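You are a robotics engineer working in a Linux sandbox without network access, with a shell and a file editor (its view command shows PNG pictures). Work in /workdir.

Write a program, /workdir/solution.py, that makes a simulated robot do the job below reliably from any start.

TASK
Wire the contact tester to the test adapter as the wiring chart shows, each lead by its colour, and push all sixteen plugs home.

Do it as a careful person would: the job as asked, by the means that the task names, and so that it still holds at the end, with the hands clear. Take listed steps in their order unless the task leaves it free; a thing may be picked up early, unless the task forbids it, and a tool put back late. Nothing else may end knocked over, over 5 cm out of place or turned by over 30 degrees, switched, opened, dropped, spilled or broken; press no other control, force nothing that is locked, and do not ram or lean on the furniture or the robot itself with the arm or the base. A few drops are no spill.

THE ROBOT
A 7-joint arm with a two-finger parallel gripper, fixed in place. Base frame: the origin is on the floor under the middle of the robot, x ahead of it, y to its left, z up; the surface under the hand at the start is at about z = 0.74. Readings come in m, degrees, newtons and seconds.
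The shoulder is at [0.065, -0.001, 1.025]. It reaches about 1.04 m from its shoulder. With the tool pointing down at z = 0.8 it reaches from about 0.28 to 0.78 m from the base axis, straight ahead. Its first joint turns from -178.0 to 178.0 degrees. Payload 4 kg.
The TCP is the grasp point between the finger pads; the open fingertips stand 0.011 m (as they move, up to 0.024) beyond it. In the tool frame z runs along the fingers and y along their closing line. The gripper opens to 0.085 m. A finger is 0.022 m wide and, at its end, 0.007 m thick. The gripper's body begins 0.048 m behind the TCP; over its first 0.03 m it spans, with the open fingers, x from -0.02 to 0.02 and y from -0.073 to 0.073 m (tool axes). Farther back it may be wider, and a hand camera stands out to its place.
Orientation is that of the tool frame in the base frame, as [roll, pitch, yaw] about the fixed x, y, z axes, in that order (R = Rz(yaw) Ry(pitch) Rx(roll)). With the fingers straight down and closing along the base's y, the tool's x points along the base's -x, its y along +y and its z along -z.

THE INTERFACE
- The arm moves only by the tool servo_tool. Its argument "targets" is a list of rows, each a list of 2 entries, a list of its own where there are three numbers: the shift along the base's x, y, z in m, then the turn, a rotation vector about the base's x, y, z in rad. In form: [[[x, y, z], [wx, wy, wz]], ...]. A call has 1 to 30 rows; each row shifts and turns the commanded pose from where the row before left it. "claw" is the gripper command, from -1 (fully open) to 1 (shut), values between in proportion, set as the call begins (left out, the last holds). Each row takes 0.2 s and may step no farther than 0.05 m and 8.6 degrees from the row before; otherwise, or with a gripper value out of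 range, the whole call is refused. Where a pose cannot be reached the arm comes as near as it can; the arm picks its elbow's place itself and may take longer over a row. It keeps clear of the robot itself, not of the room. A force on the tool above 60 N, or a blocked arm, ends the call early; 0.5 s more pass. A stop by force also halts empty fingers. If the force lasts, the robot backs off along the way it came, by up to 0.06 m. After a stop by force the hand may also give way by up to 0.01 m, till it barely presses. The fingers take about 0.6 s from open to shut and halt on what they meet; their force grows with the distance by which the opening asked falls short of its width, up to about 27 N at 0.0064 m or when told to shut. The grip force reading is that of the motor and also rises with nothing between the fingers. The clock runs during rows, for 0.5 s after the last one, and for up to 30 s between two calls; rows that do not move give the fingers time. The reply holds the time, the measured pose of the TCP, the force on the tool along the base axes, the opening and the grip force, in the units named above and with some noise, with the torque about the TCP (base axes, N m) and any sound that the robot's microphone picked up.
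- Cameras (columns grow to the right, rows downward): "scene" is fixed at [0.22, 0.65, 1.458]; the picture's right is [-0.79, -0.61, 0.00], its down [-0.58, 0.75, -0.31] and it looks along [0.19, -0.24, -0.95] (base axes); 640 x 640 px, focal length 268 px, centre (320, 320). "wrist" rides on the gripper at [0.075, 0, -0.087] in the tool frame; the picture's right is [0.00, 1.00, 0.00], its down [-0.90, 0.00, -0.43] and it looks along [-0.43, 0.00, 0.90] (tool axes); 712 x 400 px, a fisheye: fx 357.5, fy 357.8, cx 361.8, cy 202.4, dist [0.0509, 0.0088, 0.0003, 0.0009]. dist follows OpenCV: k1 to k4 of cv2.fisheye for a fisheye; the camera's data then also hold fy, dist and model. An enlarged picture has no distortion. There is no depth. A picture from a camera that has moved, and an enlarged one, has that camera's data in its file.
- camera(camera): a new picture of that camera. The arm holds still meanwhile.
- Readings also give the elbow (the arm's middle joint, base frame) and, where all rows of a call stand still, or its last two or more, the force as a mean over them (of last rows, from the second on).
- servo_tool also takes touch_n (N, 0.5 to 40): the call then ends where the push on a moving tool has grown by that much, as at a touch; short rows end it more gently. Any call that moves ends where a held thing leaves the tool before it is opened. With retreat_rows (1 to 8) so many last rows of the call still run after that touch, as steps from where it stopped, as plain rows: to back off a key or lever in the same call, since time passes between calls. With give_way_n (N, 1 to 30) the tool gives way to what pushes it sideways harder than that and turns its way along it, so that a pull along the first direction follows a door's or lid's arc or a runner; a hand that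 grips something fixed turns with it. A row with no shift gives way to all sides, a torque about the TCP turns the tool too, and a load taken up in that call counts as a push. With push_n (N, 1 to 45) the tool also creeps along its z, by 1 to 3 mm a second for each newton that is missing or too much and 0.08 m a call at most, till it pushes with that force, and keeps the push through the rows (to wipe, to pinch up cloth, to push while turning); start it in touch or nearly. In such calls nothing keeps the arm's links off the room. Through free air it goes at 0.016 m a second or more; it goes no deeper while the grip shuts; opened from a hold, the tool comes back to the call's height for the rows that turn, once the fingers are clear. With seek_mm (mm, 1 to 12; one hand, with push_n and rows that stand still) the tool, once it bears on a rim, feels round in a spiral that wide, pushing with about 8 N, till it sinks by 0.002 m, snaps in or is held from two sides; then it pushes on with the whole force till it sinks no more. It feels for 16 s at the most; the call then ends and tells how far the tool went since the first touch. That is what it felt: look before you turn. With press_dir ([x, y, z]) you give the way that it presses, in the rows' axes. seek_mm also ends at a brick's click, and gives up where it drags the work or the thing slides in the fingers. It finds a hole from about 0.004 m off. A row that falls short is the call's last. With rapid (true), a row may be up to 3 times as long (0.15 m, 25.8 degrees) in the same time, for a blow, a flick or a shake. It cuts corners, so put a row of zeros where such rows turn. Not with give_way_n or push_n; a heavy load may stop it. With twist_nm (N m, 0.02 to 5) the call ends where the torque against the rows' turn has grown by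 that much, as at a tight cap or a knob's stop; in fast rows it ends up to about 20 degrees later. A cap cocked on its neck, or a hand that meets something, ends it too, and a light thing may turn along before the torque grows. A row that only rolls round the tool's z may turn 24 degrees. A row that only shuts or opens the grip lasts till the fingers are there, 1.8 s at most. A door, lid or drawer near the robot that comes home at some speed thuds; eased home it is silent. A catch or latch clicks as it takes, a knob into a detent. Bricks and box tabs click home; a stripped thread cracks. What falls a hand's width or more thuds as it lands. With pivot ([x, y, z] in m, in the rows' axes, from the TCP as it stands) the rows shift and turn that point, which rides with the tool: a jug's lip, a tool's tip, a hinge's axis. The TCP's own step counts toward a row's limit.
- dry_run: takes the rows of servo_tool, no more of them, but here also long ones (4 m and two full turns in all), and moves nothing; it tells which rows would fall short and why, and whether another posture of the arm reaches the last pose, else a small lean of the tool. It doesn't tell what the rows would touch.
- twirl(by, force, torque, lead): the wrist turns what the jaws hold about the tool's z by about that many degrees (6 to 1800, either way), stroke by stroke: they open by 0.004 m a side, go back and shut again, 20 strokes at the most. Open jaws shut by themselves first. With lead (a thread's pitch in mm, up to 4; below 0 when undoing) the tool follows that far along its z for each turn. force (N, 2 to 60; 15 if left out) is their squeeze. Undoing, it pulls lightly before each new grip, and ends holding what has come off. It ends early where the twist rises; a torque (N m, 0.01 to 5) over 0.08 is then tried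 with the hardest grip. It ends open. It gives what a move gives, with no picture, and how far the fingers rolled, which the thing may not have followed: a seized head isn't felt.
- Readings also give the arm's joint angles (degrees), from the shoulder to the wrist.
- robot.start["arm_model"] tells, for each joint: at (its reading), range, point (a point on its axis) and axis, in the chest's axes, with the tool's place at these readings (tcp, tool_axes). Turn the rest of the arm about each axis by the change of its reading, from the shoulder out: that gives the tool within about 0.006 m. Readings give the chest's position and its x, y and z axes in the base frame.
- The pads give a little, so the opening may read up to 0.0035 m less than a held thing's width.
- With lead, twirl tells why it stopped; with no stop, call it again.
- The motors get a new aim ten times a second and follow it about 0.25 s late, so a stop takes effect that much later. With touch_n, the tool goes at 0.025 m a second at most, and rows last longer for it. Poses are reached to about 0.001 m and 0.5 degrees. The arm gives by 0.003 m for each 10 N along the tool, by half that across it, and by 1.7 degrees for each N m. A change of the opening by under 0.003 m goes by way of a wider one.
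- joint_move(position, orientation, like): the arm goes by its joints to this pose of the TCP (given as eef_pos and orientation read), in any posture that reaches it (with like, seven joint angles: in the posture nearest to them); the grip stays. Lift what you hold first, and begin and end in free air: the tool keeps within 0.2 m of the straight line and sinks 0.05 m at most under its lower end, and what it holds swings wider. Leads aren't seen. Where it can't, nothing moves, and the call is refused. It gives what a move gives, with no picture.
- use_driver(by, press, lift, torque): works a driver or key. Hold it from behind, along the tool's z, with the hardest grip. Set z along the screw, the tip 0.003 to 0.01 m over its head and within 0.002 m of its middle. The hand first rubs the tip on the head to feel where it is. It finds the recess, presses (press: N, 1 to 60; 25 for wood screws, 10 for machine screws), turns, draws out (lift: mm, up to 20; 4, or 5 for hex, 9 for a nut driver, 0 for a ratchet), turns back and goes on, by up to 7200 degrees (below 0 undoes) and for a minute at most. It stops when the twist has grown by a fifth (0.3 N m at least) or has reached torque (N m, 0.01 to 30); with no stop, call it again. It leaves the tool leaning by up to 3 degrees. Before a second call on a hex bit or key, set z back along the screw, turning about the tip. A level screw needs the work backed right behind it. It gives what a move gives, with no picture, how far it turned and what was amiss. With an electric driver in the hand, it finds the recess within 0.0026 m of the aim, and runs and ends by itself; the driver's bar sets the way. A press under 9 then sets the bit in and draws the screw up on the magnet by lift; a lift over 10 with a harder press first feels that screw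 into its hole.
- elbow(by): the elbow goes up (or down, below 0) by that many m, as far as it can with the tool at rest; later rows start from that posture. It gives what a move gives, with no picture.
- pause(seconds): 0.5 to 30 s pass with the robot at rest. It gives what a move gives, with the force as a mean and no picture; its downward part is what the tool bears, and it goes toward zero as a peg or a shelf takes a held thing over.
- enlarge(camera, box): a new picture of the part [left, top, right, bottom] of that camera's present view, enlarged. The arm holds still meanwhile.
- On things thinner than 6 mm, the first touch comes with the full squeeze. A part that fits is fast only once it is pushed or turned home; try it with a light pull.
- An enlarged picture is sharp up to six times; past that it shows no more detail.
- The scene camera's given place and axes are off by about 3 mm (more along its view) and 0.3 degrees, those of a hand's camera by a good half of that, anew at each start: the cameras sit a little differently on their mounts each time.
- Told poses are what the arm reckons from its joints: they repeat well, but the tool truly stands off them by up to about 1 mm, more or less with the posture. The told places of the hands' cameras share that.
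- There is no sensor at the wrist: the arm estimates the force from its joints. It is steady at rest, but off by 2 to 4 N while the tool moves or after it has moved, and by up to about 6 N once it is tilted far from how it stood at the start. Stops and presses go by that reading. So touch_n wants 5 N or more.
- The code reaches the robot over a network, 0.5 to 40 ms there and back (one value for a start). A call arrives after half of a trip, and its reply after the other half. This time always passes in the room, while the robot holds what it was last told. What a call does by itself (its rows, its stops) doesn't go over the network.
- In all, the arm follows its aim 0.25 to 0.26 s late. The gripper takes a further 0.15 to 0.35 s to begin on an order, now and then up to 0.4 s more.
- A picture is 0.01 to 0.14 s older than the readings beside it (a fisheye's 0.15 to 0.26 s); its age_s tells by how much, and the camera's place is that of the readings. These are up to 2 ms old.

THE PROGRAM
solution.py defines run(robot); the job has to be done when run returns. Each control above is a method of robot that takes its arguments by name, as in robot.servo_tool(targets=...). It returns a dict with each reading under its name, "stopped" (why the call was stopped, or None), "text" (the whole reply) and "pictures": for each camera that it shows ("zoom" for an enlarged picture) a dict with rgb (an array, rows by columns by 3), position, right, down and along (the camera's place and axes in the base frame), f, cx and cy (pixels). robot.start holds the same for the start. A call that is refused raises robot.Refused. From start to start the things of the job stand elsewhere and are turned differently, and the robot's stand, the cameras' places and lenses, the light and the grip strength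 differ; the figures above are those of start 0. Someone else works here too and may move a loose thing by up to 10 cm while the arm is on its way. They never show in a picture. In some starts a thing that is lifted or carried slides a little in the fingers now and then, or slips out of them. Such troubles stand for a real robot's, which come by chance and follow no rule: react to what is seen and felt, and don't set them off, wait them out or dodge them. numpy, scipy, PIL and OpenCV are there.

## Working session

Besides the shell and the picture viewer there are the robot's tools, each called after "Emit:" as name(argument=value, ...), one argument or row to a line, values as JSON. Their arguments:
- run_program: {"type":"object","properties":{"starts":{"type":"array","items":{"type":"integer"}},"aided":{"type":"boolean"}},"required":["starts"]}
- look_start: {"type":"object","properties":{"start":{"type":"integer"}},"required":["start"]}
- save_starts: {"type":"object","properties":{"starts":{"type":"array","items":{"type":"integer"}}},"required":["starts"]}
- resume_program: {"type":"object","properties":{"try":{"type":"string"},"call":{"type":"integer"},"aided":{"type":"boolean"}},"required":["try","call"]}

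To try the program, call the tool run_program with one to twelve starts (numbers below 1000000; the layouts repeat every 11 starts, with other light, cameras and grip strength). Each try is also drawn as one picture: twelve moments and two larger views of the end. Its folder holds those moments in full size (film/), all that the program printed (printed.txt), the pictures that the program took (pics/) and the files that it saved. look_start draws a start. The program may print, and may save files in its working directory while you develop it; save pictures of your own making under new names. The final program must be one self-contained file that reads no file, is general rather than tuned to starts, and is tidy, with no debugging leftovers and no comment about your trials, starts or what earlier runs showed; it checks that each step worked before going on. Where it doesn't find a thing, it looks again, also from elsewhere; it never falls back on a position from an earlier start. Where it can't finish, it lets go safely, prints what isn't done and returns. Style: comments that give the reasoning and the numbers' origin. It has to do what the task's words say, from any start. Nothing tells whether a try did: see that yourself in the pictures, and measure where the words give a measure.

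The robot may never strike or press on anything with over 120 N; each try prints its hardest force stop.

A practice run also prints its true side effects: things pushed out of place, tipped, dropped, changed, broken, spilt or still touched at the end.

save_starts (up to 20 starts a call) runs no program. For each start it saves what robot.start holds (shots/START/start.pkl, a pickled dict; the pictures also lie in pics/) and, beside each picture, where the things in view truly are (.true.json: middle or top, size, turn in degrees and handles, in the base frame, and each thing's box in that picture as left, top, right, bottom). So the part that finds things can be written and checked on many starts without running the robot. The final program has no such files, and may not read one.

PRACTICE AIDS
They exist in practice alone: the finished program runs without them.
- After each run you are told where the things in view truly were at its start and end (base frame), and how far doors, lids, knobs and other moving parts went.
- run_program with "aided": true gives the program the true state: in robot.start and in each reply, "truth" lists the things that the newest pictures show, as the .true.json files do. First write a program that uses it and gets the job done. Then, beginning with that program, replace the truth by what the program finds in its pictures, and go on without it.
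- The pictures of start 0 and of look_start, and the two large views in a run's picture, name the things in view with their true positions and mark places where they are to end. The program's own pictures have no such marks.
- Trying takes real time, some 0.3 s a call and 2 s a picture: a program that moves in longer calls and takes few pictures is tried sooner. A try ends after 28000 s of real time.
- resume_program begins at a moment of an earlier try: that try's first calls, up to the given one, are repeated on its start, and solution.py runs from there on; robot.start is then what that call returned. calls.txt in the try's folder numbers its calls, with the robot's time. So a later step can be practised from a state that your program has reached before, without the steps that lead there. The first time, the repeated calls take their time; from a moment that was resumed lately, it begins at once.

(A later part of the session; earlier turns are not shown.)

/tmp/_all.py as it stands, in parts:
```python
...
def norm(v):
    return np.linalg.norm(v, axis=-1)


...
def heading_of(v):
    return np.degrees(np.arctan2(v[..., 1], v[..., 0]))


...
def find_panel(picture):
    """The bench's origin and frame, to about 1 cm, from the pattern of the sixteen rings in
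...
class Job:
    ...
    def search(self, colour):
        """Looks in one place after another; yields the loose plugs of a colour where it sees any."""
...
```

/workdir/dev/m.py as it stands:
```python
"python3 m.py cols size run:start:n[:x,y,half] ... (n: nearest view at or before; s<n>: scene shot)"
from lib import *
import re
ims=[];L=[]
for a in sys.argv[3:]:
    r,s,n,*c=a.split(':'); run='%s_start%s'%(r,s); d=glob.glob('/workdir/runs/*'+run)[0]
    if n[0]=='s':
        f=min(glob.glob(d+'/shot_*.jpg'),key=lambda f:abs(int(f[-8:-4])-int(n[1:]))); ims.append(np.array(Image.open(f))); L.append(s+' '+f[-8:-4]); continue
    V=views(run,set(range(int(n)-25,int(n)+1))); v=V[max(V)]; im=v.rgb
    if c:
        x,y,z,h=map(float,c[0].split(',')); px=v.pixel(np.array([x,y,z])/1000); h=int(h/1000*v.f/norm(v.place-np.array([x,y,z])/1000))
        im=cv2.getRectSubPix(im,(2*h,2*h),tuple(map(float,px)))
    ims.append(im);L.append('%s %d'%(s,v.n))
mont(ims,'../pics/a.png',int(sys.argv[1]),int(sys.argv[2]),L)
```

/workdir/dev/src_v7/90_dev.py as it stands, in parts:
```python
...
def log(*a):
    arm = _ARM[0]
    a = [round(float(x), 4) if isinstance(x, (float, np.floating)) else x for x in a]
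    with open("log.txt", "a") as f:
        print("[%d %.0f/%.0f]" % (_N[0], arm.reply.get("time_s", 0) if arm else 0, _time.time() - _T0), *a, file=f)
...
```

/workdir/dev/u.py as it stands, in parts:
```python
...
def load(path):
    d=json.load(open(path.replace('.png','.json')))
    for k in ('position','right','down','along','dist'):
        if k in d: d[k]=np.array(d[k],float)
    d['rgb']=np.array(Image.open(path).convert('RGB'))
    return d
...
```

View /workdir/pics/a.png

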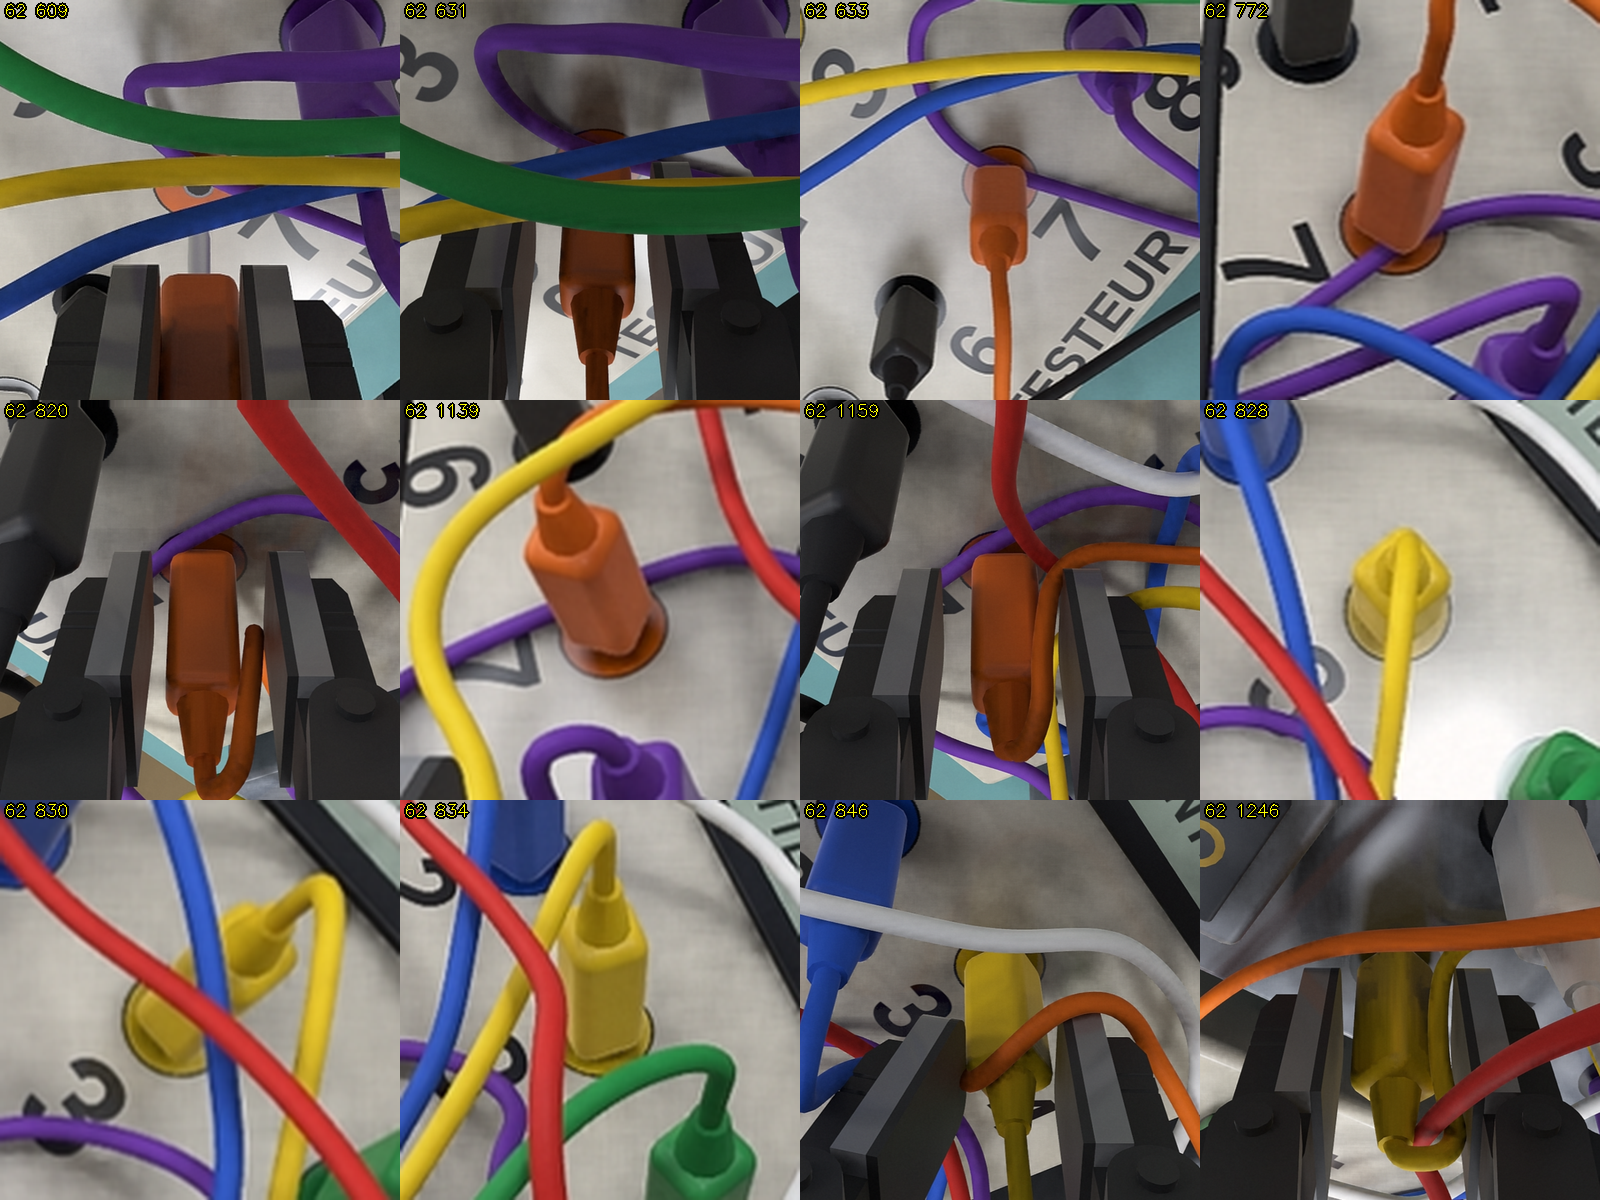

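```bash
cd /workdir/dev && args=""; for s in 55 56 58 59 60 62 63 64 65 72; do n=$(grep "RESULT purple 8" ../runs/030_start$s/log.txt | head -1 | sed 's/\[\([0-9]*\).*/\1/'); args="$args 030:$s:$n"; done; for s in 55 56 58 59 60 62 63 64 65 72; do n=$(grep "panel" ../runs/030_start$s/log.txt | head -1 | sed 's/\[\([0-9]*\).*/\1/'); args="$args 030:$s:$n"; done; python3 m.py 5 380 $args
```

```text
(no output)
```

View /workdir/pics/a.png

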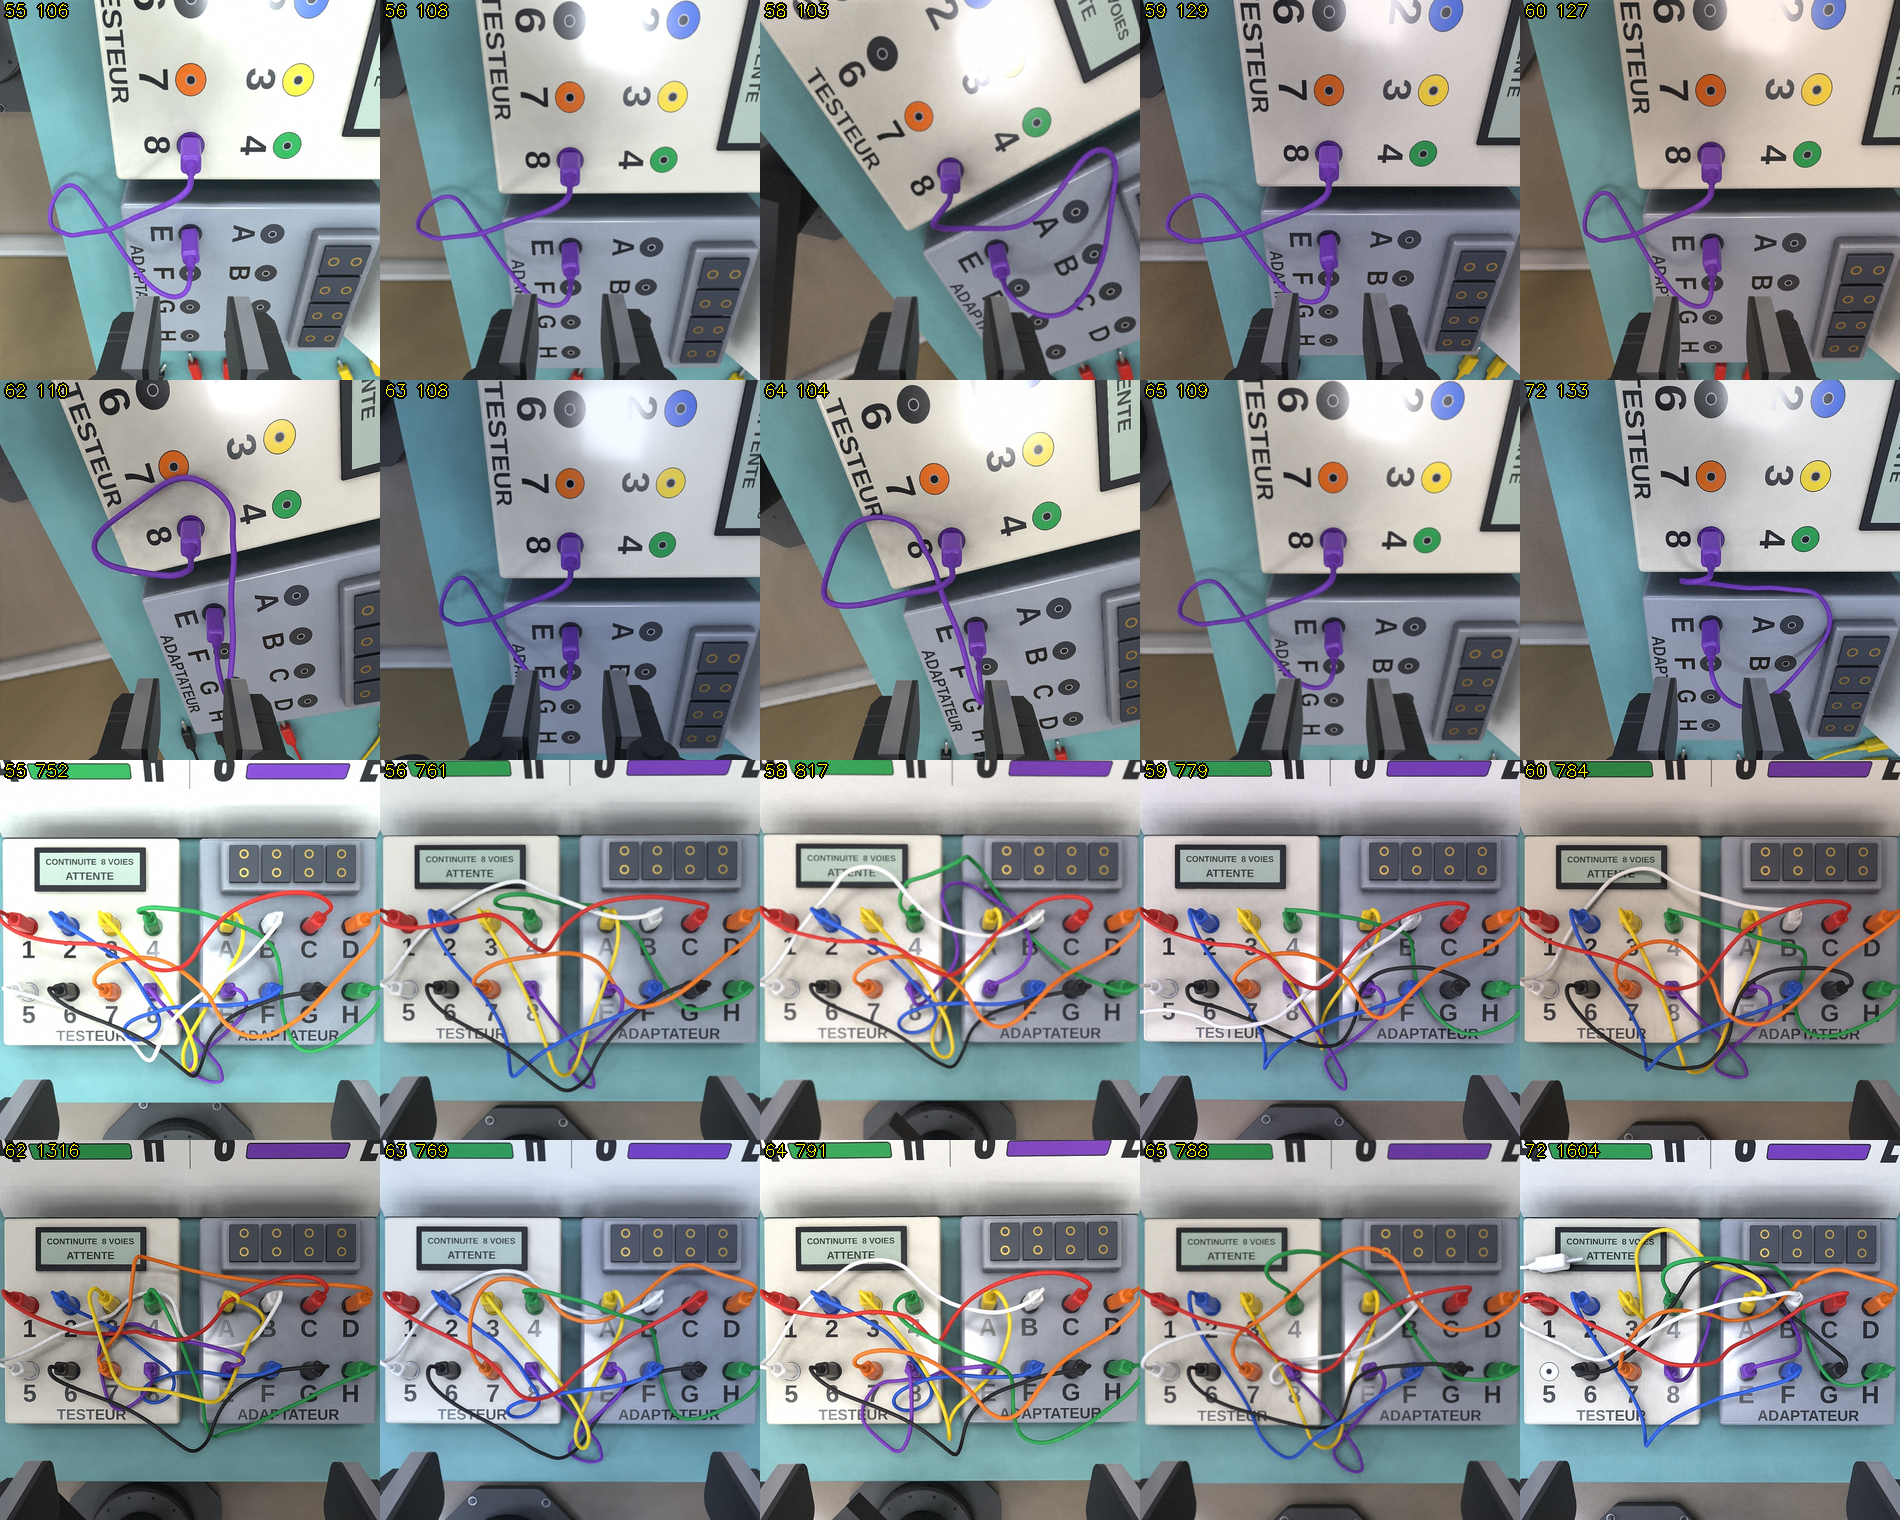

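```bash
cd /workdir/dev && cat > t31.py <<'EOF'
import glob,re,sys,numpy as np
rows=[]
for d in sorted(glob.glob('/workdir/runs/'+sys.argv[1]+'*')):
    try: L=open(d+'/log.txt').read().splitlines()
    except: continue
    push=press=None; name=None
    for l in L:
        m=re.search(r'stance (\w) ',l)
        if m: name=m[1]
        m=re.search(r'push (-?[\d.]+) \[.*\] (\w*) ?(True|False)',l)
        if m: push=(float(m[1]),m[2]=='snap'); press=None
        m=re.search(r' press \[(.*?)\]',l)
        if m: press=float(m[1].split()[2])
        m=re.search(r'^\[(\d+).*seat (\S+) (\S+) (\S+) (\S+)',l)
        if m:
            rows.append((d.split('/')[-1].replace('_start',':'),int(m[1]),name,push,press,*[round(float(x),2) for x in m.groups()[1:]])); push=press=None
if __name__=='__main__':
    first=[r for r in rows if r[3]]
    print(len(rows),len(first),'ring<.55',sum(r[8]<.55 for r in first),'ring<.45',sum(r[8]<.45 for r in first),'gap>.6',sum(r[5]>.6 for r in first),'score<.55',sum(r[6]<.55 for r in first))
    print(np.histogram([r[3][0] for r in first],np.arange(-19.5,-17,0.25)))
    for r in rows:
        if r[5]>0.6 or (r[3] and r[3][0]>-17.75) or (r[4] is not None and r[4]>0.5): print(*r)
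EOF
python3 t31.py '0[23][0-9]'
```

```text
939 832 ring<.55 86 ring<.45 51 gap>.6 27 score<.55 50
(array([  1,   1,  30, 174, 491, 106,  13,   1,   3]), array([-19.5 , -19.25, -19.  , -18.75, -18.5 , -18.25, -18.  , -17.75,
       -17.5 , -17.25]))
023:22 830 5 None 1.7 0.0 0.73 0.73 0.74
023:23 586 7 (-18.5, True) None 1.25 0.32 0.31 0.31
023:23 742 2 None 6.1 5.25 0.69 0.25 0.59
023:25 763 3 None 3.8 0.0 0.64 0.64 0.66
023:25 772 8 None 2.7 -0.25 0.58 0.58 0.51
023:25 781 G None 0.7 0.25 0.62 0.62 0.69
023:26 427 G (-19.5, True) None 2.5 0.44 0.31 0.34
023:26 542 5 (-18.7, True) None 0.75 0.32 0.32 0.42
023:26 810 5 None 1.3 0.5 0.67 0.67 0.66
023:27 1357 5 None 1.3 0.5 0.6 0.6 0.67
023:28 876 5 None 9.5 -0.5 0.67 0.67 0.7
023:29 825 5 None 1.3 -0.75 0.59 0.59 0.63
023:29 834 8 None 1.8 0.25 0.65 0.65 0.7
023:30 497 5 (-18.4, True) None 0.75 0.42 0.42 0.48
023:30 828 5 None 1.7 0.0 0.67 0.67 0.73
023:31 721 2 None 0.6 -0.75 0.6 0.6 0.79
023:32 232 2 (-18.3, True) None 13.25 0.37 0.36 0.4
023:32 759 5 None -0.4 1.0 0.71 0.71 0.71
023:38 1215 5 None 4.1 0.75 0.62 0.62 0.75
024:27 769 5 None 1.5 0.0 0.43 0.43 0.69
024:33 730 5 None 1.0 0.5 0.74 0.74 0.76
024:33 741 C None 1.8 0.0 0.6 0.6 0.63
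024:35 738 2 None 1.5 0.25 0.77 0.77 0.77
024:37 571 5 (-18.5, True) None 6.5 0.41 0.36 0.15
024:37 824 6 None 0.6 -0.25 0.71 0.71 0.83
024:38 1008 5 None -0.4 0.75 0.63 0.63 0.6
024:39 430 4 (-17.3, False) -0.8 0.25 0.72 0.72 0.46
024:40 560 7 (-16.7, True) None 2.0 0.76 0.61 0.1
024:40 567 7 None 1.6 2.0 0.77 0.6 0.12
024:40 588 7 (-15.8, True) None -1.0 0.44 0.44 0.28
024:40 766 7 None 2.0 2.0 0.67 0.42 0.7
024:42 505 5 (-18.3, True) None 11.25 0.42 0.35 0.07
024:42 600 7 (-18.4, True) None 2.75 0.55 0.5 0.4
024:43 941 5 None 1.0 -0.25 0.49 0.49 0.7
025:39 662 5 (-18.4, True) None 2.75 0.56 0.34 0.56
025:39 669 5 None 1.8 4.0 0.49 0.35 0.54
025:39 869 C (-18.1, True) None 5.75 0.36 0.26 0.19
025:45 503 4 (-17.0, True) None 1.5 0.71 0.7 0.46
025:46 733 5 None 2.1 0.0 0.59 0.59 0.69
025:47 746 A None 4.8 0.25 0.64 0.64 0.4
025:47 755 F None 1.8 0.25 0.55 0.55 0.64
025:48 607 7 (-13.2, False) -0.4 -0.25 0.46 0.46 0.26
025:48 768 5 None 2.6 0.25 0.64 0.64 0.73
025:49 693 7 (-18.5, True) None 3.25 0.54 0.48 0.54
025:49 788 C (-18.5, True) None 8.75 0.4 0.36 0.28
025:49 865 5 None 1.8 -0.5 0.59 0.59 0.57
025:52 677 C (-18.2, True) None 7.5 0.34 0.29 0.27
025:52 752 5 None 1.5 0.25 0.61 0.61 0.66
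025:53 481 5 (-18.4, True) None 10.0 0.45 0.32 0.07
025:53 572 7 (-18.7, True) None 1.5 0.46 0.43 0.38
025:53 735 4 None 4.5 0.5 0.68 0.68 0.74
025:54 267 2 (-16.5, False) -1.0 -0.5 0.47 0.47 0.61
025:54 502 5 None 6.5 0.25 0.47 0.47 0.74
025:54 557 2 (-17.2, True) None 12.75 0.34 0.33 0.38
025:54 1089 2 None 7.0 4.0 0.27 0.27 0.6
025:54 1110 5 None 11.8 0.25 0.47 0.47 0.71
025:54 1141 5 None 9.2 -0.25 0.48 0.48 0.72
029:17 141 A (-18.2, True) None 2.25 0.82 0.38 0.67
029:17 148 A None 1.8 2.75 0.81 0.41 0.5
029:6 167 8 (-13.6, False) -0.3 -0.25 0.79 0.79 0.82
030:55 582 7 (-18.5, True) None 4.5 0.22 0.13 0.03
030:55 633 D (-18.6, True) None 0.75 0.81 0.81 0.58
030:56 756 5 None 2.4 -0.75 0.58 0.58 0.54
030:58 813 B None 0.6 0.5 0.64 0.64 0.51
030:62 631 7 (-16.0, False) 1.6 1.0 0.5 0.5 0.27
030:62 801 7 None 2.7 3.75 0.78 0.36 0.7
030:62 820 7 (-17.7, True) None 0.5 0.69 0.69 0.5
030:62 846 3 None 2.0 2.75 0.52 0.39 0.44
030:62 873 5 None 7.9 -0.25 0.52 0.52 0.77
030:62 1104 3 (-15.9, True) 2.5 3.0 0.81 0.64 0.55
030:62 1159 7 None 1.2 2.0 0.49 0.41 0.36
030:62 1189 A None 12.6 -0.5 0.57 0.57 0.39
030:62 1227 7 None 0.9 0.0 0.67 0.67 0.57
030:62 1246 A None 11.3 1.75 0.57 0.47 0.24
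030:63 676 C (-18.5, True) None 3.5 0.48 0.45 0.35
030:63 752 5 None 1.5 -0.25 0.56 0.56 0.69
030:63 761 8 None 2.0 0.5 0.61 0.61 0.28
030:65 783 8 None 2.0 -1.0 0.7 0.7 0.49
030:72 226 3 (-17.4, True) 1.1 2.0 0.81 0.51 0.8
030:72 253 3 (-17.4, True) -0.5 0.5 0.78 0.78 0.81
030:72 619 B (-18.6, True) None 1.0 0.69 0.69 0.34
030:72 842 5 None -0.2 0.75 0.62 0.62 0.76
030:72 856 B None 3.5 1.75 0.43 0.42 0.37
030:72 1444 H None 5.8 1.25 0.79 0.79 0.52
030:72 1502 7 None 13.1 0.5 0.76 0.76 0.48
030:72 1512 8 None -0.5 13.25 0.48 0.2 0.17
030:72 1531 8 (-19.8, True) None 2.25 0.55 0.37 0.29
```

```bash
cd /workdir/dev && args=""; for d in ../runs/025_* ../runs/030_*; do r=$(basename $d | sed 's/_start/:/'); n=$(grep "RESULT yellow 3" $d/log.txt | head -1 | sed 's/\[\([0-9]*\).*/\1/'); [ -n "$n" ] && args="$args $r:$n"; done; python3 m.py 6 320 $args
```

```text
(no output)
```

View /workdir/pics/a.png

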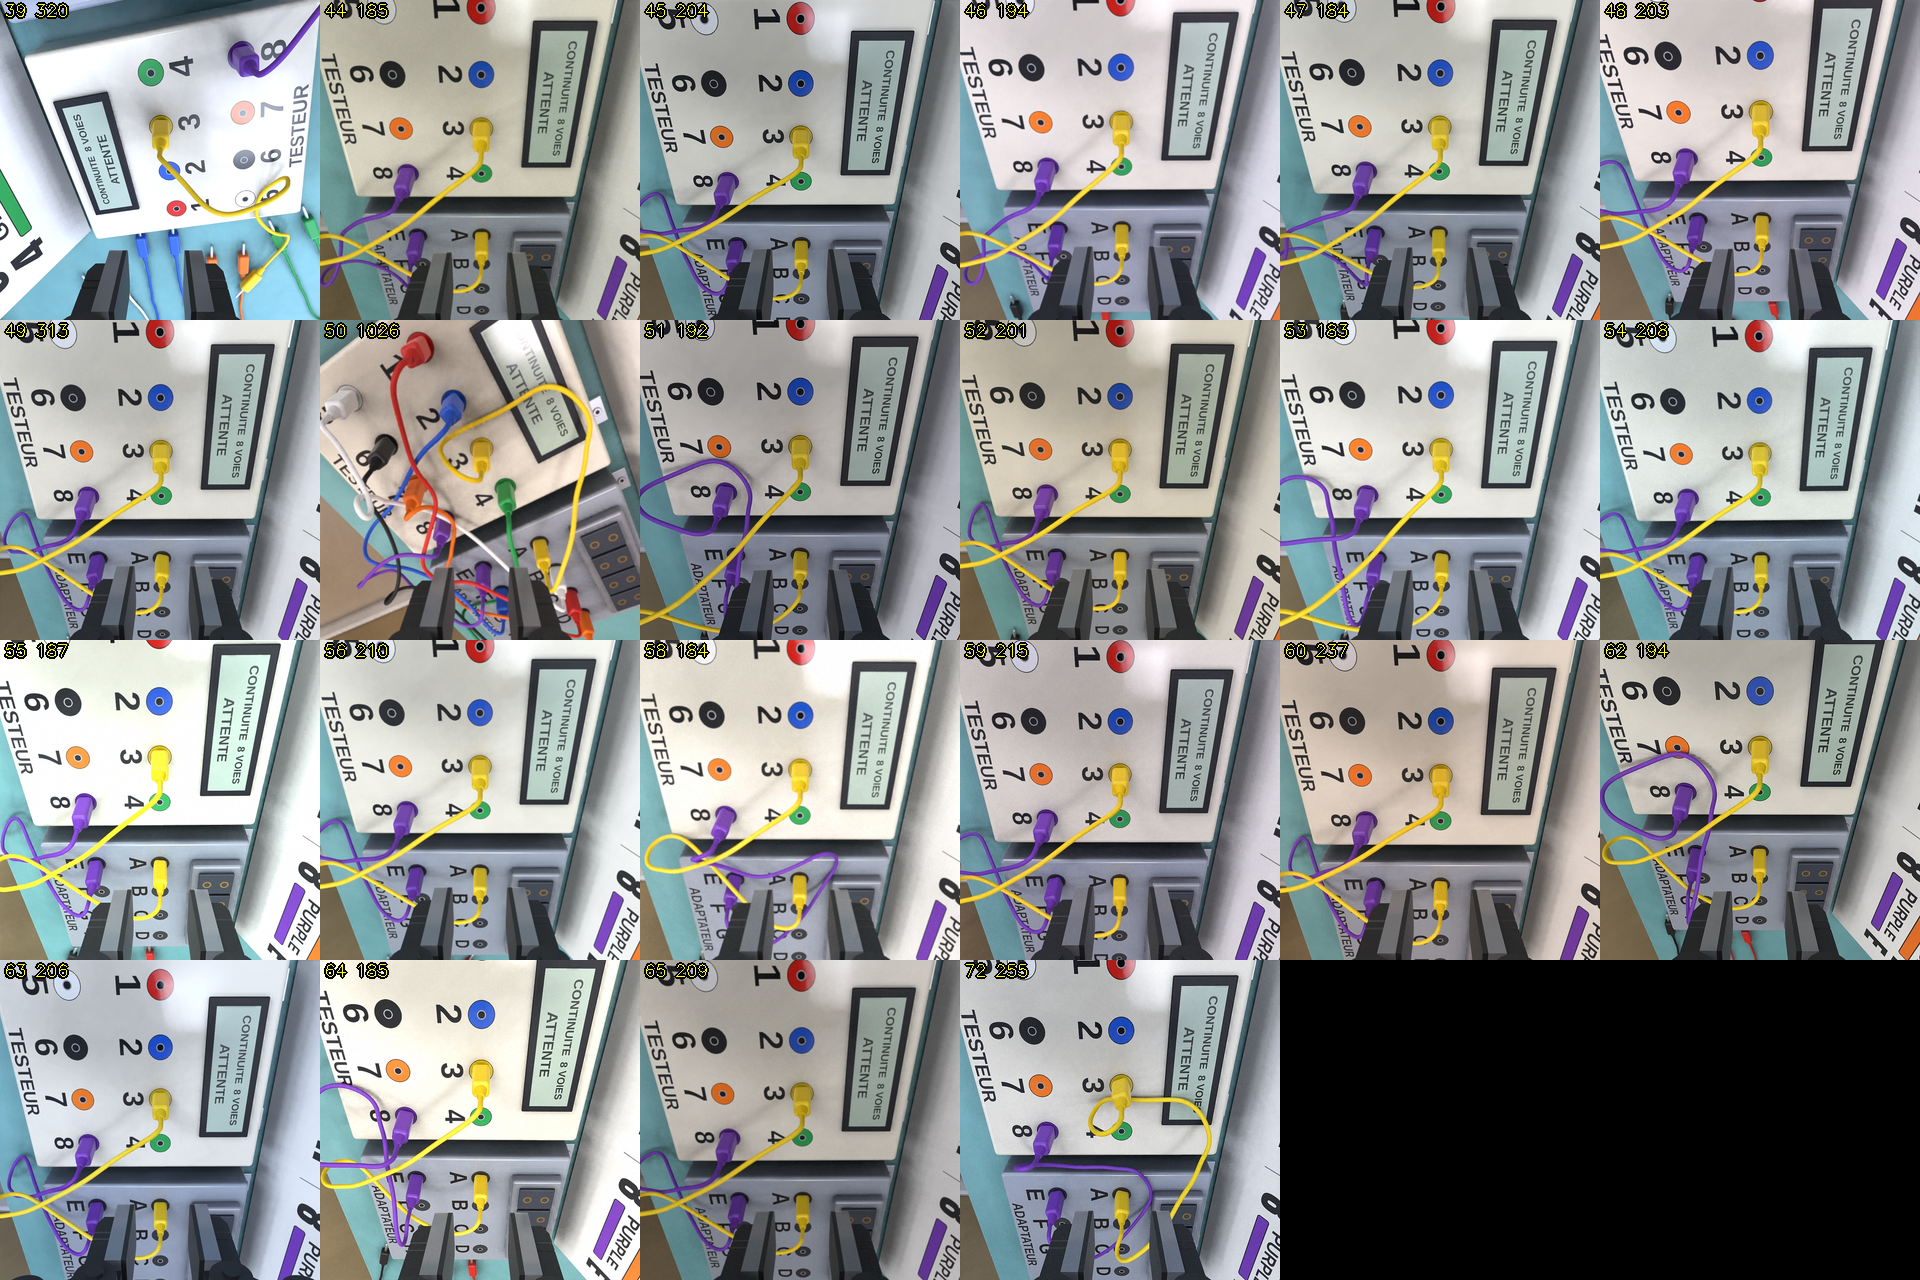

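Emit:
save_starts(
  starts=[73,74,75,76,77,78,79,80,81,82,83,84,85,86,87,88,89,90,91,92],
)

```text
shots/73: start.pkl, pics/000_scene.true.json, pics/000_wrist.true.json
shots/74: start.pkl, pics/000_scene.true.json, pics/000_wrist.true.json
shots/75: start.pkl, pics/000_scene.true.json, pics/000_wrist.true.json
shots/76: start.pkl, pics/000_scene.true.json, pics/000_wrist.true.json
shots/77: start.pkl, pics/000_scene.true.json, pics/000_wrist.true.json
shots/78: start.pkl, pics/000_scene.true.json, pics/000_wrist.true.json
shots/79: start.pkl, pics/000_scene.true.json, pics/000_wrist.true.json
shots/80: start.pkl, pics/000_scene.true.json, pics/000_wrist.true.json
shots/81: start.pkl, pics/000_scene.true.json, pics/000_wrist.true.json
shots/82: start.pkl, pics/000_scene.true.json, pics/000_wrist.true.json
shots/83: start.pkl, pics/000_scene.true.json, pics/000_wrist.true.json
shots/84: start.pkl, pics/000_scene.true.json, pics/000_wrist.true.json
shots/85: start.pkl, pics/000_scene.true.json, pics/000_wrist.true.json
shots/86: start.pkl, pics/000_scene.true.json, pics/000_wrist.true.json
shots/87: start.pkl, pics/000_scene.true.json, pics/000_wrist.true.json
shots/88: start.pkl, pics/000_scene.true.json, pics/000_wrist.true.json
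shots/89: start.pkl, pics/000_scene.true.json, pics/000_wrist.true.json
shots/90: start.pkl, pics/000_scene.true.json, pics/000_wrist.true.json
shots/91: start.pkl, pics/000_scene.true.json, pics/000_wrist.true.json
shots/92: start.pkl, pics/000_scene.true.json, pics/000_wrist.true.json
```

Emit:
save_starts(
  starts=[93,94,95,96,97,98,99,100,101,102,103,104,105,106,107,108,109,110,111,112],
)

```text
shots/93: start.pkl, pics/000_scene.true.json, pics/000_wrist.true.json
shots/94: start.pkl, pics/000_scene.true.json, pics/000_wrist.true.json
shots/95: start.pkl, pics/000_scene.true.json, pics/000_wrist.true.json
shots/96: start.pkl, pics/000_scene.true.json, pics/000_wrist.true.json
shots/97: start.pkl, pics/000_scene.true.json, pics/000_wrist.true.json
shots/98: start.pkl, pics/000_scene.true.json, pics/000_wrist.true.json
shots/99: start.pkl, pics/000_scene.true.json, pics/000_wrist.true.json
shots/100: start.pkl, pics/000_scene.true.json, pics/000_wrist.true.json
shots/101: start.pkl, pics/000_scene.true.json, pics/000_wrist.true.json
shots/102: start.pkl, pics/000_scene.true.json, pics/000_wrist.true.json
shots/103: start.pkl, pics/000_scene.true.json, pics/000_wrist.true.json
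shots/104: start.pkl, pics/000_scene.true.json, pics/000_wrist.true.json
shots/105: start.pkl, pics/000_scene.true.json, pics/000_wrist.true.json
shots/106: start.pkl, pics/000_scene.true.json, pics/000_wrist.true.json
shots/107: start.pkl, pics/000_scene.true.json, pics/000_wrist.true.json
shots/108: start.pkl, pics/000_scene.true.json, pics/000_wrist.true.json
shots/109: start.pkl, pics/000_scene.true.json, pics/000_wrist.true.json
shots/110: start.pkl, pics/000_scene.true.json, pics/000_wrist.true.json
shots/111: start.pkl, pics/000_scene.true.json, pics/000_wrist.true.json
shots/112: start.pkl, pics/000_scene.true.json, pics/000_wrist.true.json
```

Emit:
save_starts(
  starts=[113,114,115,116,117,118,119,120,121,122,123,124,125,126,127,128,129,130,131,132],
)

```text
shots/113: start.pkl, pics/000_scene.true.json, pics/000_wrist.true.json
shots/114: start.pkl, pics/000_scene.true.json, pics/000_wrist.true.json
shots/115: start.pkl, pics/000_scene.true.json, pics/000_wrist.true.json
shots/116: start.pkl, pics/000_scene.true.json, pics/000_wrist.true.json
shots/117: start.pkl, pics/000_scene.true.json, pics/000_wrist.true.json
shots/118: start.pkl, pics/000_scene.true.json, pics/000_wrist.true.json
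shots/119: start.pkl, pics/000_scene.true.json, pics/000_wrist.true.json
shots/120: start.pkl, pics/000_scene.true.json, pics/000_wrist.true.json
shots/121: start.pkl, pics/000_scene.true.json, pics/000_wrist.true.json
shots/122: start.pkl, pics/000_scene.true.json, pics/000_wrist.true.json
shots/123: start.pkl, pics/000_scene.true.json, pics/000_wrist.true.json
shots/124: start.pkl, pics/000_scene.true.json, pics/000_wrist.true.json
shots/125: start.pkl, pics/000_scene.true.json, pics/000_wrist.true.json
shots/126: start.pkl, pics/000_scene.true.json, pics/000_wrist.true.json
shots/127: start.pkl, pics/000_scene.true.json, pics/000_wrist.true.json
shots/128: start.pkl, pics/000_scene.true.json, pics/000_wrist.true.json
shots/129: start.pkl, pics/000_scene.true.json, pics/000_wrist.true.json
shots/130: start.pkl, pics/000_scene.true.json, pics/000_wrist.true.json
shots/131: start.pkl, pics/000_scene.true.json, pics/000_wrist.true.json
shots/132: start.pkl, pics/000_scene.true.json, pics/000_wrist.true.json
```

```bash
cd /workdir/dev && cat > t32.py <<'EOF'
from lib import *
O={0:(.288,.469),1:(.394,.434),3:(.252,.434),4:(.358,.469),5:(.429,.469),6:(.464,.434),7:(.323,.363),8:(.429,.398),9:(.288,.398),10:(.358,.539),2:(.323,.434)}
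for s in sorted(map(int,os.listdir('../shots'))):
    if s<int(sys.argv[1]): continue
    d=pickle.load(open(f'../shots/{s}/start.pkl','rb'))
    o,F=find_panel(d['pictures']['scene'])
    e=norm(o[:2]-O[s%11])*1000; j=np.array(d['joint angles'])
    tcp=(np.array(d['eef_pos'])-o)@F
    if e>9 or abs(heading_of(F[:,0])+45)>1.5 or abs(j[2])>45 or j[6]<0 or tcp[1]>-0.05: print(s,s%11,round(e,1),heading_of(F[:,0]).round(1),tcp.round(2),j.round(),d['pictures']['scene']['position'])
EOF
python3 t32.py 57
```

```text
57 2 6.1 -45.0 [ 0.4  -0.25  0.35] [117. -38.  76.  92.  37.  97. 141.] [0.4   0.5   1.458]
61 6 5.5 -45.0 [ 0.3  -0.34  0.32] [119. -42.  79.  95.  41.  94. 139.] [0.22  0.65  1.458]
75 9 4.1 -44.5 [ 0.44 -0.21  0.36] [  10.   12.   25.   84.   -5.   85. -166.] [0.4   0.5   1.458]
78 1 10.9 -45.0 [-0.16 -0.18  0.31] [ 73.  19.  -5.  83.   2.  78. 101.] [ 0.22  -0.5    1.458]
82 5 10.0 -44.5 [-0.13 -0.25  0.32] [ 76.  14.   0.  89.  -0.  78. 104.] [ 0.22  -0.5    1.458]
85 8 0.6 -45.0 [ 0.36 -0.23  0.29] [-39.  37. -69.  80.  34.  85. 152.] [0.4   0.5   1.458]
89 1 8.1 -44.5 [ 0.24 -0.14  0.31] [-11.  24. -50.  84.  18.  80. 141.] [0.4   0.65  1.458]
93 5 15.9 -44.5 [-0.11 -0.27  0.35] [ 73.   6.  -0.  92.   0.  82. 106.] [ 0.22  -0.5    1.458]
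94 6 9.1 -45.5 [-0.2  -0.22  0.3 ] [ 72.  19.  -6.  85.   2.  76. 102.] [ 0.22  -0.65   1.298]
97 9 0.6 -45.0 [ 0.07 -0.01  0.26] [ 49.  20.  -3.  91.   1.  69. 128.] [0.4   0.5   1.298]
102 3 1.9 -44.5 [ 0.12 -0.03  0.31] [ 50.  16.  -2.  87.   1.  77. 128.] [0.4   0.5   1.458]
105 6 6.7 -44.5 [ 0.25 -0.26  0.32] [-30.  23. -59.  87.  20.  81. 150.] [0.22  0.5   1.458]
106 7 5.9 -45.0 [ 0.33 -0.07  0.32] [-26.  32. -64.  79.  28.  86. 144.] [0.4   0.5   1.458]
108 9 3.0 -45.0 [-0.03 -0.04  0.33] [ 65.  17.  -0.  83.   0.  80. 115.] [0.4   0.5   1.298]
112 2 4.7 -45.5 [ 0.3  -0.03  0.26] [ -0.  31. -38.  80.  19.  76. 141.] [0.05  0.5   1.298]
116 6 5.4 -45.0 [ 0.35 -0.25  0.26] [-29.  35. -52.  80.  27.  79. 156.] [0.22  0.5   1.458]
117 7 3.2 -45.0 [ 0.31 -0.12  0.3 ] [-36.  25. -64.  91.  23.  79. 149.] [0.05  0.5   1.458]
118 8 3.6 -45.0 [ 0.2  -0.16  0.26] [-12.  25. -47.  92.  19.  71. 142.] [0.22  0.65  1.458]
119 9 0.6 -45.0 [-0.03 -0.01  0.27] [ 62.  23.  -2.  85.   1.  72. 115.] [0.22  0.65  1.458]
120 10 2.2 -45.0 [ 0.34 -0.23  0.36] [-26.  25. -70.  80.  23.  90. 138.] [0.05  0.5   1.458]
125 4 6.0 -45.5 [ 0.41 -0.26  0.35] [-48.  37. -90.  83.  37.  96. 142.] [0.05  0.5   1.298]
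127 6 4.7 -45.0 [ 0.26 -0.24  0.32] [-29.  27. -61.  83.  24.  84. 148.] [0.4   0.65  1.458]
128 7 4.9 -45.0 [ 0.37 -0.17  0.33] [125. -44.  79.  90.  44.  98. 137.] [0.05  0.5   1.458]
129 8 7.1 -45.0 [ 0.23 -0.17  0.3 ] [-23.  30. -64.  84.  27.  82. 139.] [0.22  0.5   1.298]
```

```bash
cd /workdir/dev && grep -h " press \[" ../runs/02[3-9]*/log.txt ../runs/030*/log.txt | python3 -c "
import sys,re
a={'True':[],'False':[]}
for l in sys.stdin:
    m=re.search(r'press \[(.*?)\].*(True|False)',l); a[m[2]].append(float(m[1].split()[2]))
for k in a: print(k,sorted(x for x in a[k] if x<2.2))"
python3 - <<'EOF'
import glob,json,collections
c=collections.defaultdict(list)
for f in sorted(glob.glob('/workdir/runs/0[23]*/pics/000_scene.json')):
    c[tuple(json.load(open(f))['position'])].append(f.split('/')[3].replace('_start',':'))
for k,v in c.items(): print(k,len(v),v[-4:])
EOF
python3 m.py 4 400 025:39:662 025:39:669 030:72:1444 030:62:850
```

```text
True [-0.7, -0.7, -0.6, -0.6, -0.6, -0.6, -0.5, -0.5, -0.5, -0.5, -0.5, -0.4, -0.4, -0.4, -0.4, -0.4, -0.4, -0.4, -0.4, -0.4, -0.3, -0.3, -0.3, -0.3, -0.3, -0.2, -0.2, -0.2, -0.2, -0.2, -0.2, -0.2, -0.2, -0.2, -0.2, -0.1, -0.1, -0.1, -0.1, -0.1, -0.1, 0.2, 0.3, 0.3, 0.4, 0.5, 0.6, 0.6, 0.6, 0.7, 0.9, 1.0, 1.2, 1.3, 1.3, 1.3, 1.5, 1.5, 1.5, 1.5, 1.6, 1.6, 1.7, 1.7, 1.8, 1.8, 1.8, 1.8, 1.8, 2.0, 2.0, 2.0, 2.0, 2.1]
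False [-19.3, -1.0, -0.8, -0.8, -0.8, -0.7, -0.7, -0.7, -0.7, -0.7, -0.6, -0.6, -0.5, -0.5, -0.4, -0.4, -0.3, -0.1, 1.0, 1.1, 1.8]
(0.4, 0.5, 1.458) 17 ['030:57', '030:62', '030:64', '030:65']
(0.4, 0.65, 1.458) 7 ['027:28', '028:28', '029:28', '030:59']
(0.22, -0.5, 1.298) 7 ['027:5', '028:5', '029:5', '030:72']
(0.05, 0.65, 1.458) 6 ['025:52', '027:10', '028:10', '029:10']
(0.4, 0.5, 1.4579) 1 ['023:29']
(0.22, 0.65, 1.458) 8 ['028:54', '029:54', '030:58', '030:61']
(0.22, -0.5, 1.458) 7 ['025:49', '027:16', '028:16', '030:60']
(0.05, 0.5, 1.458) 6 ['027:17', '028:17', '029:17', '030:63']
(0.4, 0.5, 1.298) 2 ['024:36', '024:40']
(0.22, 0.5, 1.458) 8 ['028:39', '028:6', '029:6', '030:55']
(0.4, 0.65, 1.298) 2 ['025:48', '030:56']
(0.22, 0.65, 1.298) 3 ['025:50', '028:50', '029:50']
(0.05, 0.5, 1.298) 1 ['025:51']
```

View /workdir/pics/a.png

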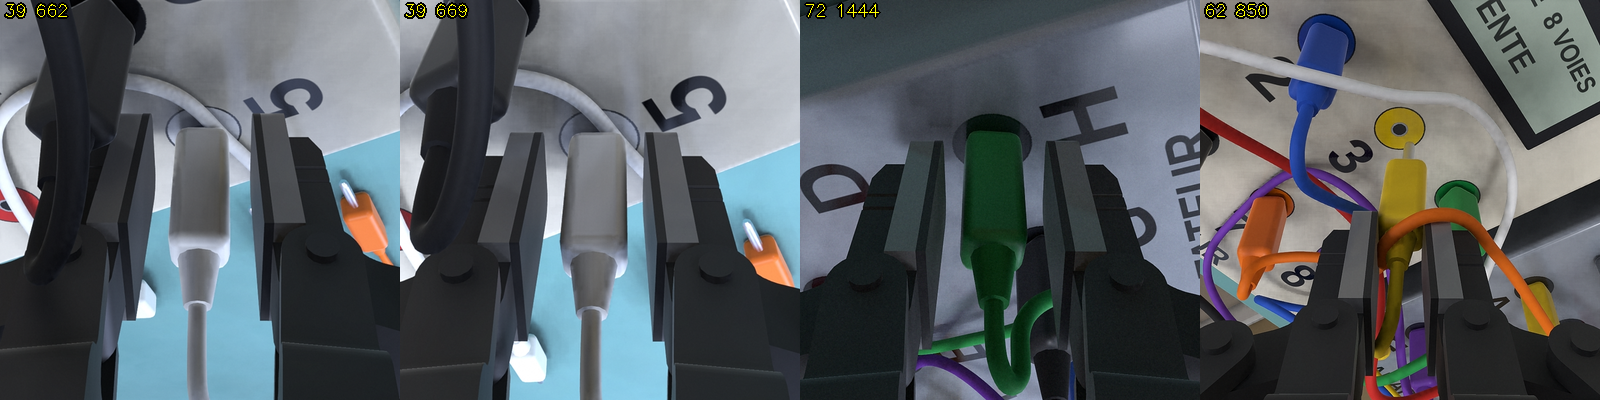

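```bash
cd /workdir/dev && cat > t33.py <<'EOF'
from lib import *
import re,time
E=[]
for d in sorted(glob.glob('../runs/02[345]_*')+glob.glob('../runs/030_*')):
    m=re.search(r'calib \d+ \S+ \[(.*?)\] (\S+)',open(d+'/log.txt').read())
    if not m: continue
    o=np.array(m[1].split(),float)
    f=sorted(glob.glob(d+'/pics/0*_zoom.json'))[0]; J=json.load(open(f)); J['rgb']=np.array(Image.open(f[:-4]+'png').convert('RGB'))
    t=time.time(); q,F=find_panel(J)
    E.append((round(norm(q[:2]-o[:2])*1000,1),round(heading_of(F[:,0])-float(m[2]),1)))
print(E,time.time()-t)
EOF
python3 t33.py
```

```text
[(0.9, 0.0), (1.3, -0.1), (1.6, -0.3), (5.2, -0.1), (1.7, 0.4), (1.9, 0.3), (1.7, 0.0), (1.0, -0.1), (4.7, 0.7), (0.7, -0.0), (4.5, -0.4), (2.2, 0.4), (2.0, 0.3), (2.3, 0.2), (2.7, -0.4), (2.5, 0.4), (1.0, 0.0), (1.5, -0.1), (2.4, 0.4), (3.0, 0.1), (4.8, 0.3), (5.0, 0.3), (0.7, 0.2), (0.9, 0.3), (2.8, 0.0), (2.2, 0.1), (1.5, 0.4), (2.3, -0.1), (1.6, 0.7), (2.3, 0.1), (1.4, 0.2), (1.1, -0.1), (2.6, 0.4), (3.9, -0.2), (0.5, 0.4), (1.9, 0.3), (3.1, 0.1), (1.2, 0.3), (1.8, 0.4), (1.8, 0.3), (1.5, 0.4), (4.1, 0.1), (1.3, 0.4), (0.6, 0.0), (2.2, -0.0), (0.1, 0.5)] 2.243842601776123
```

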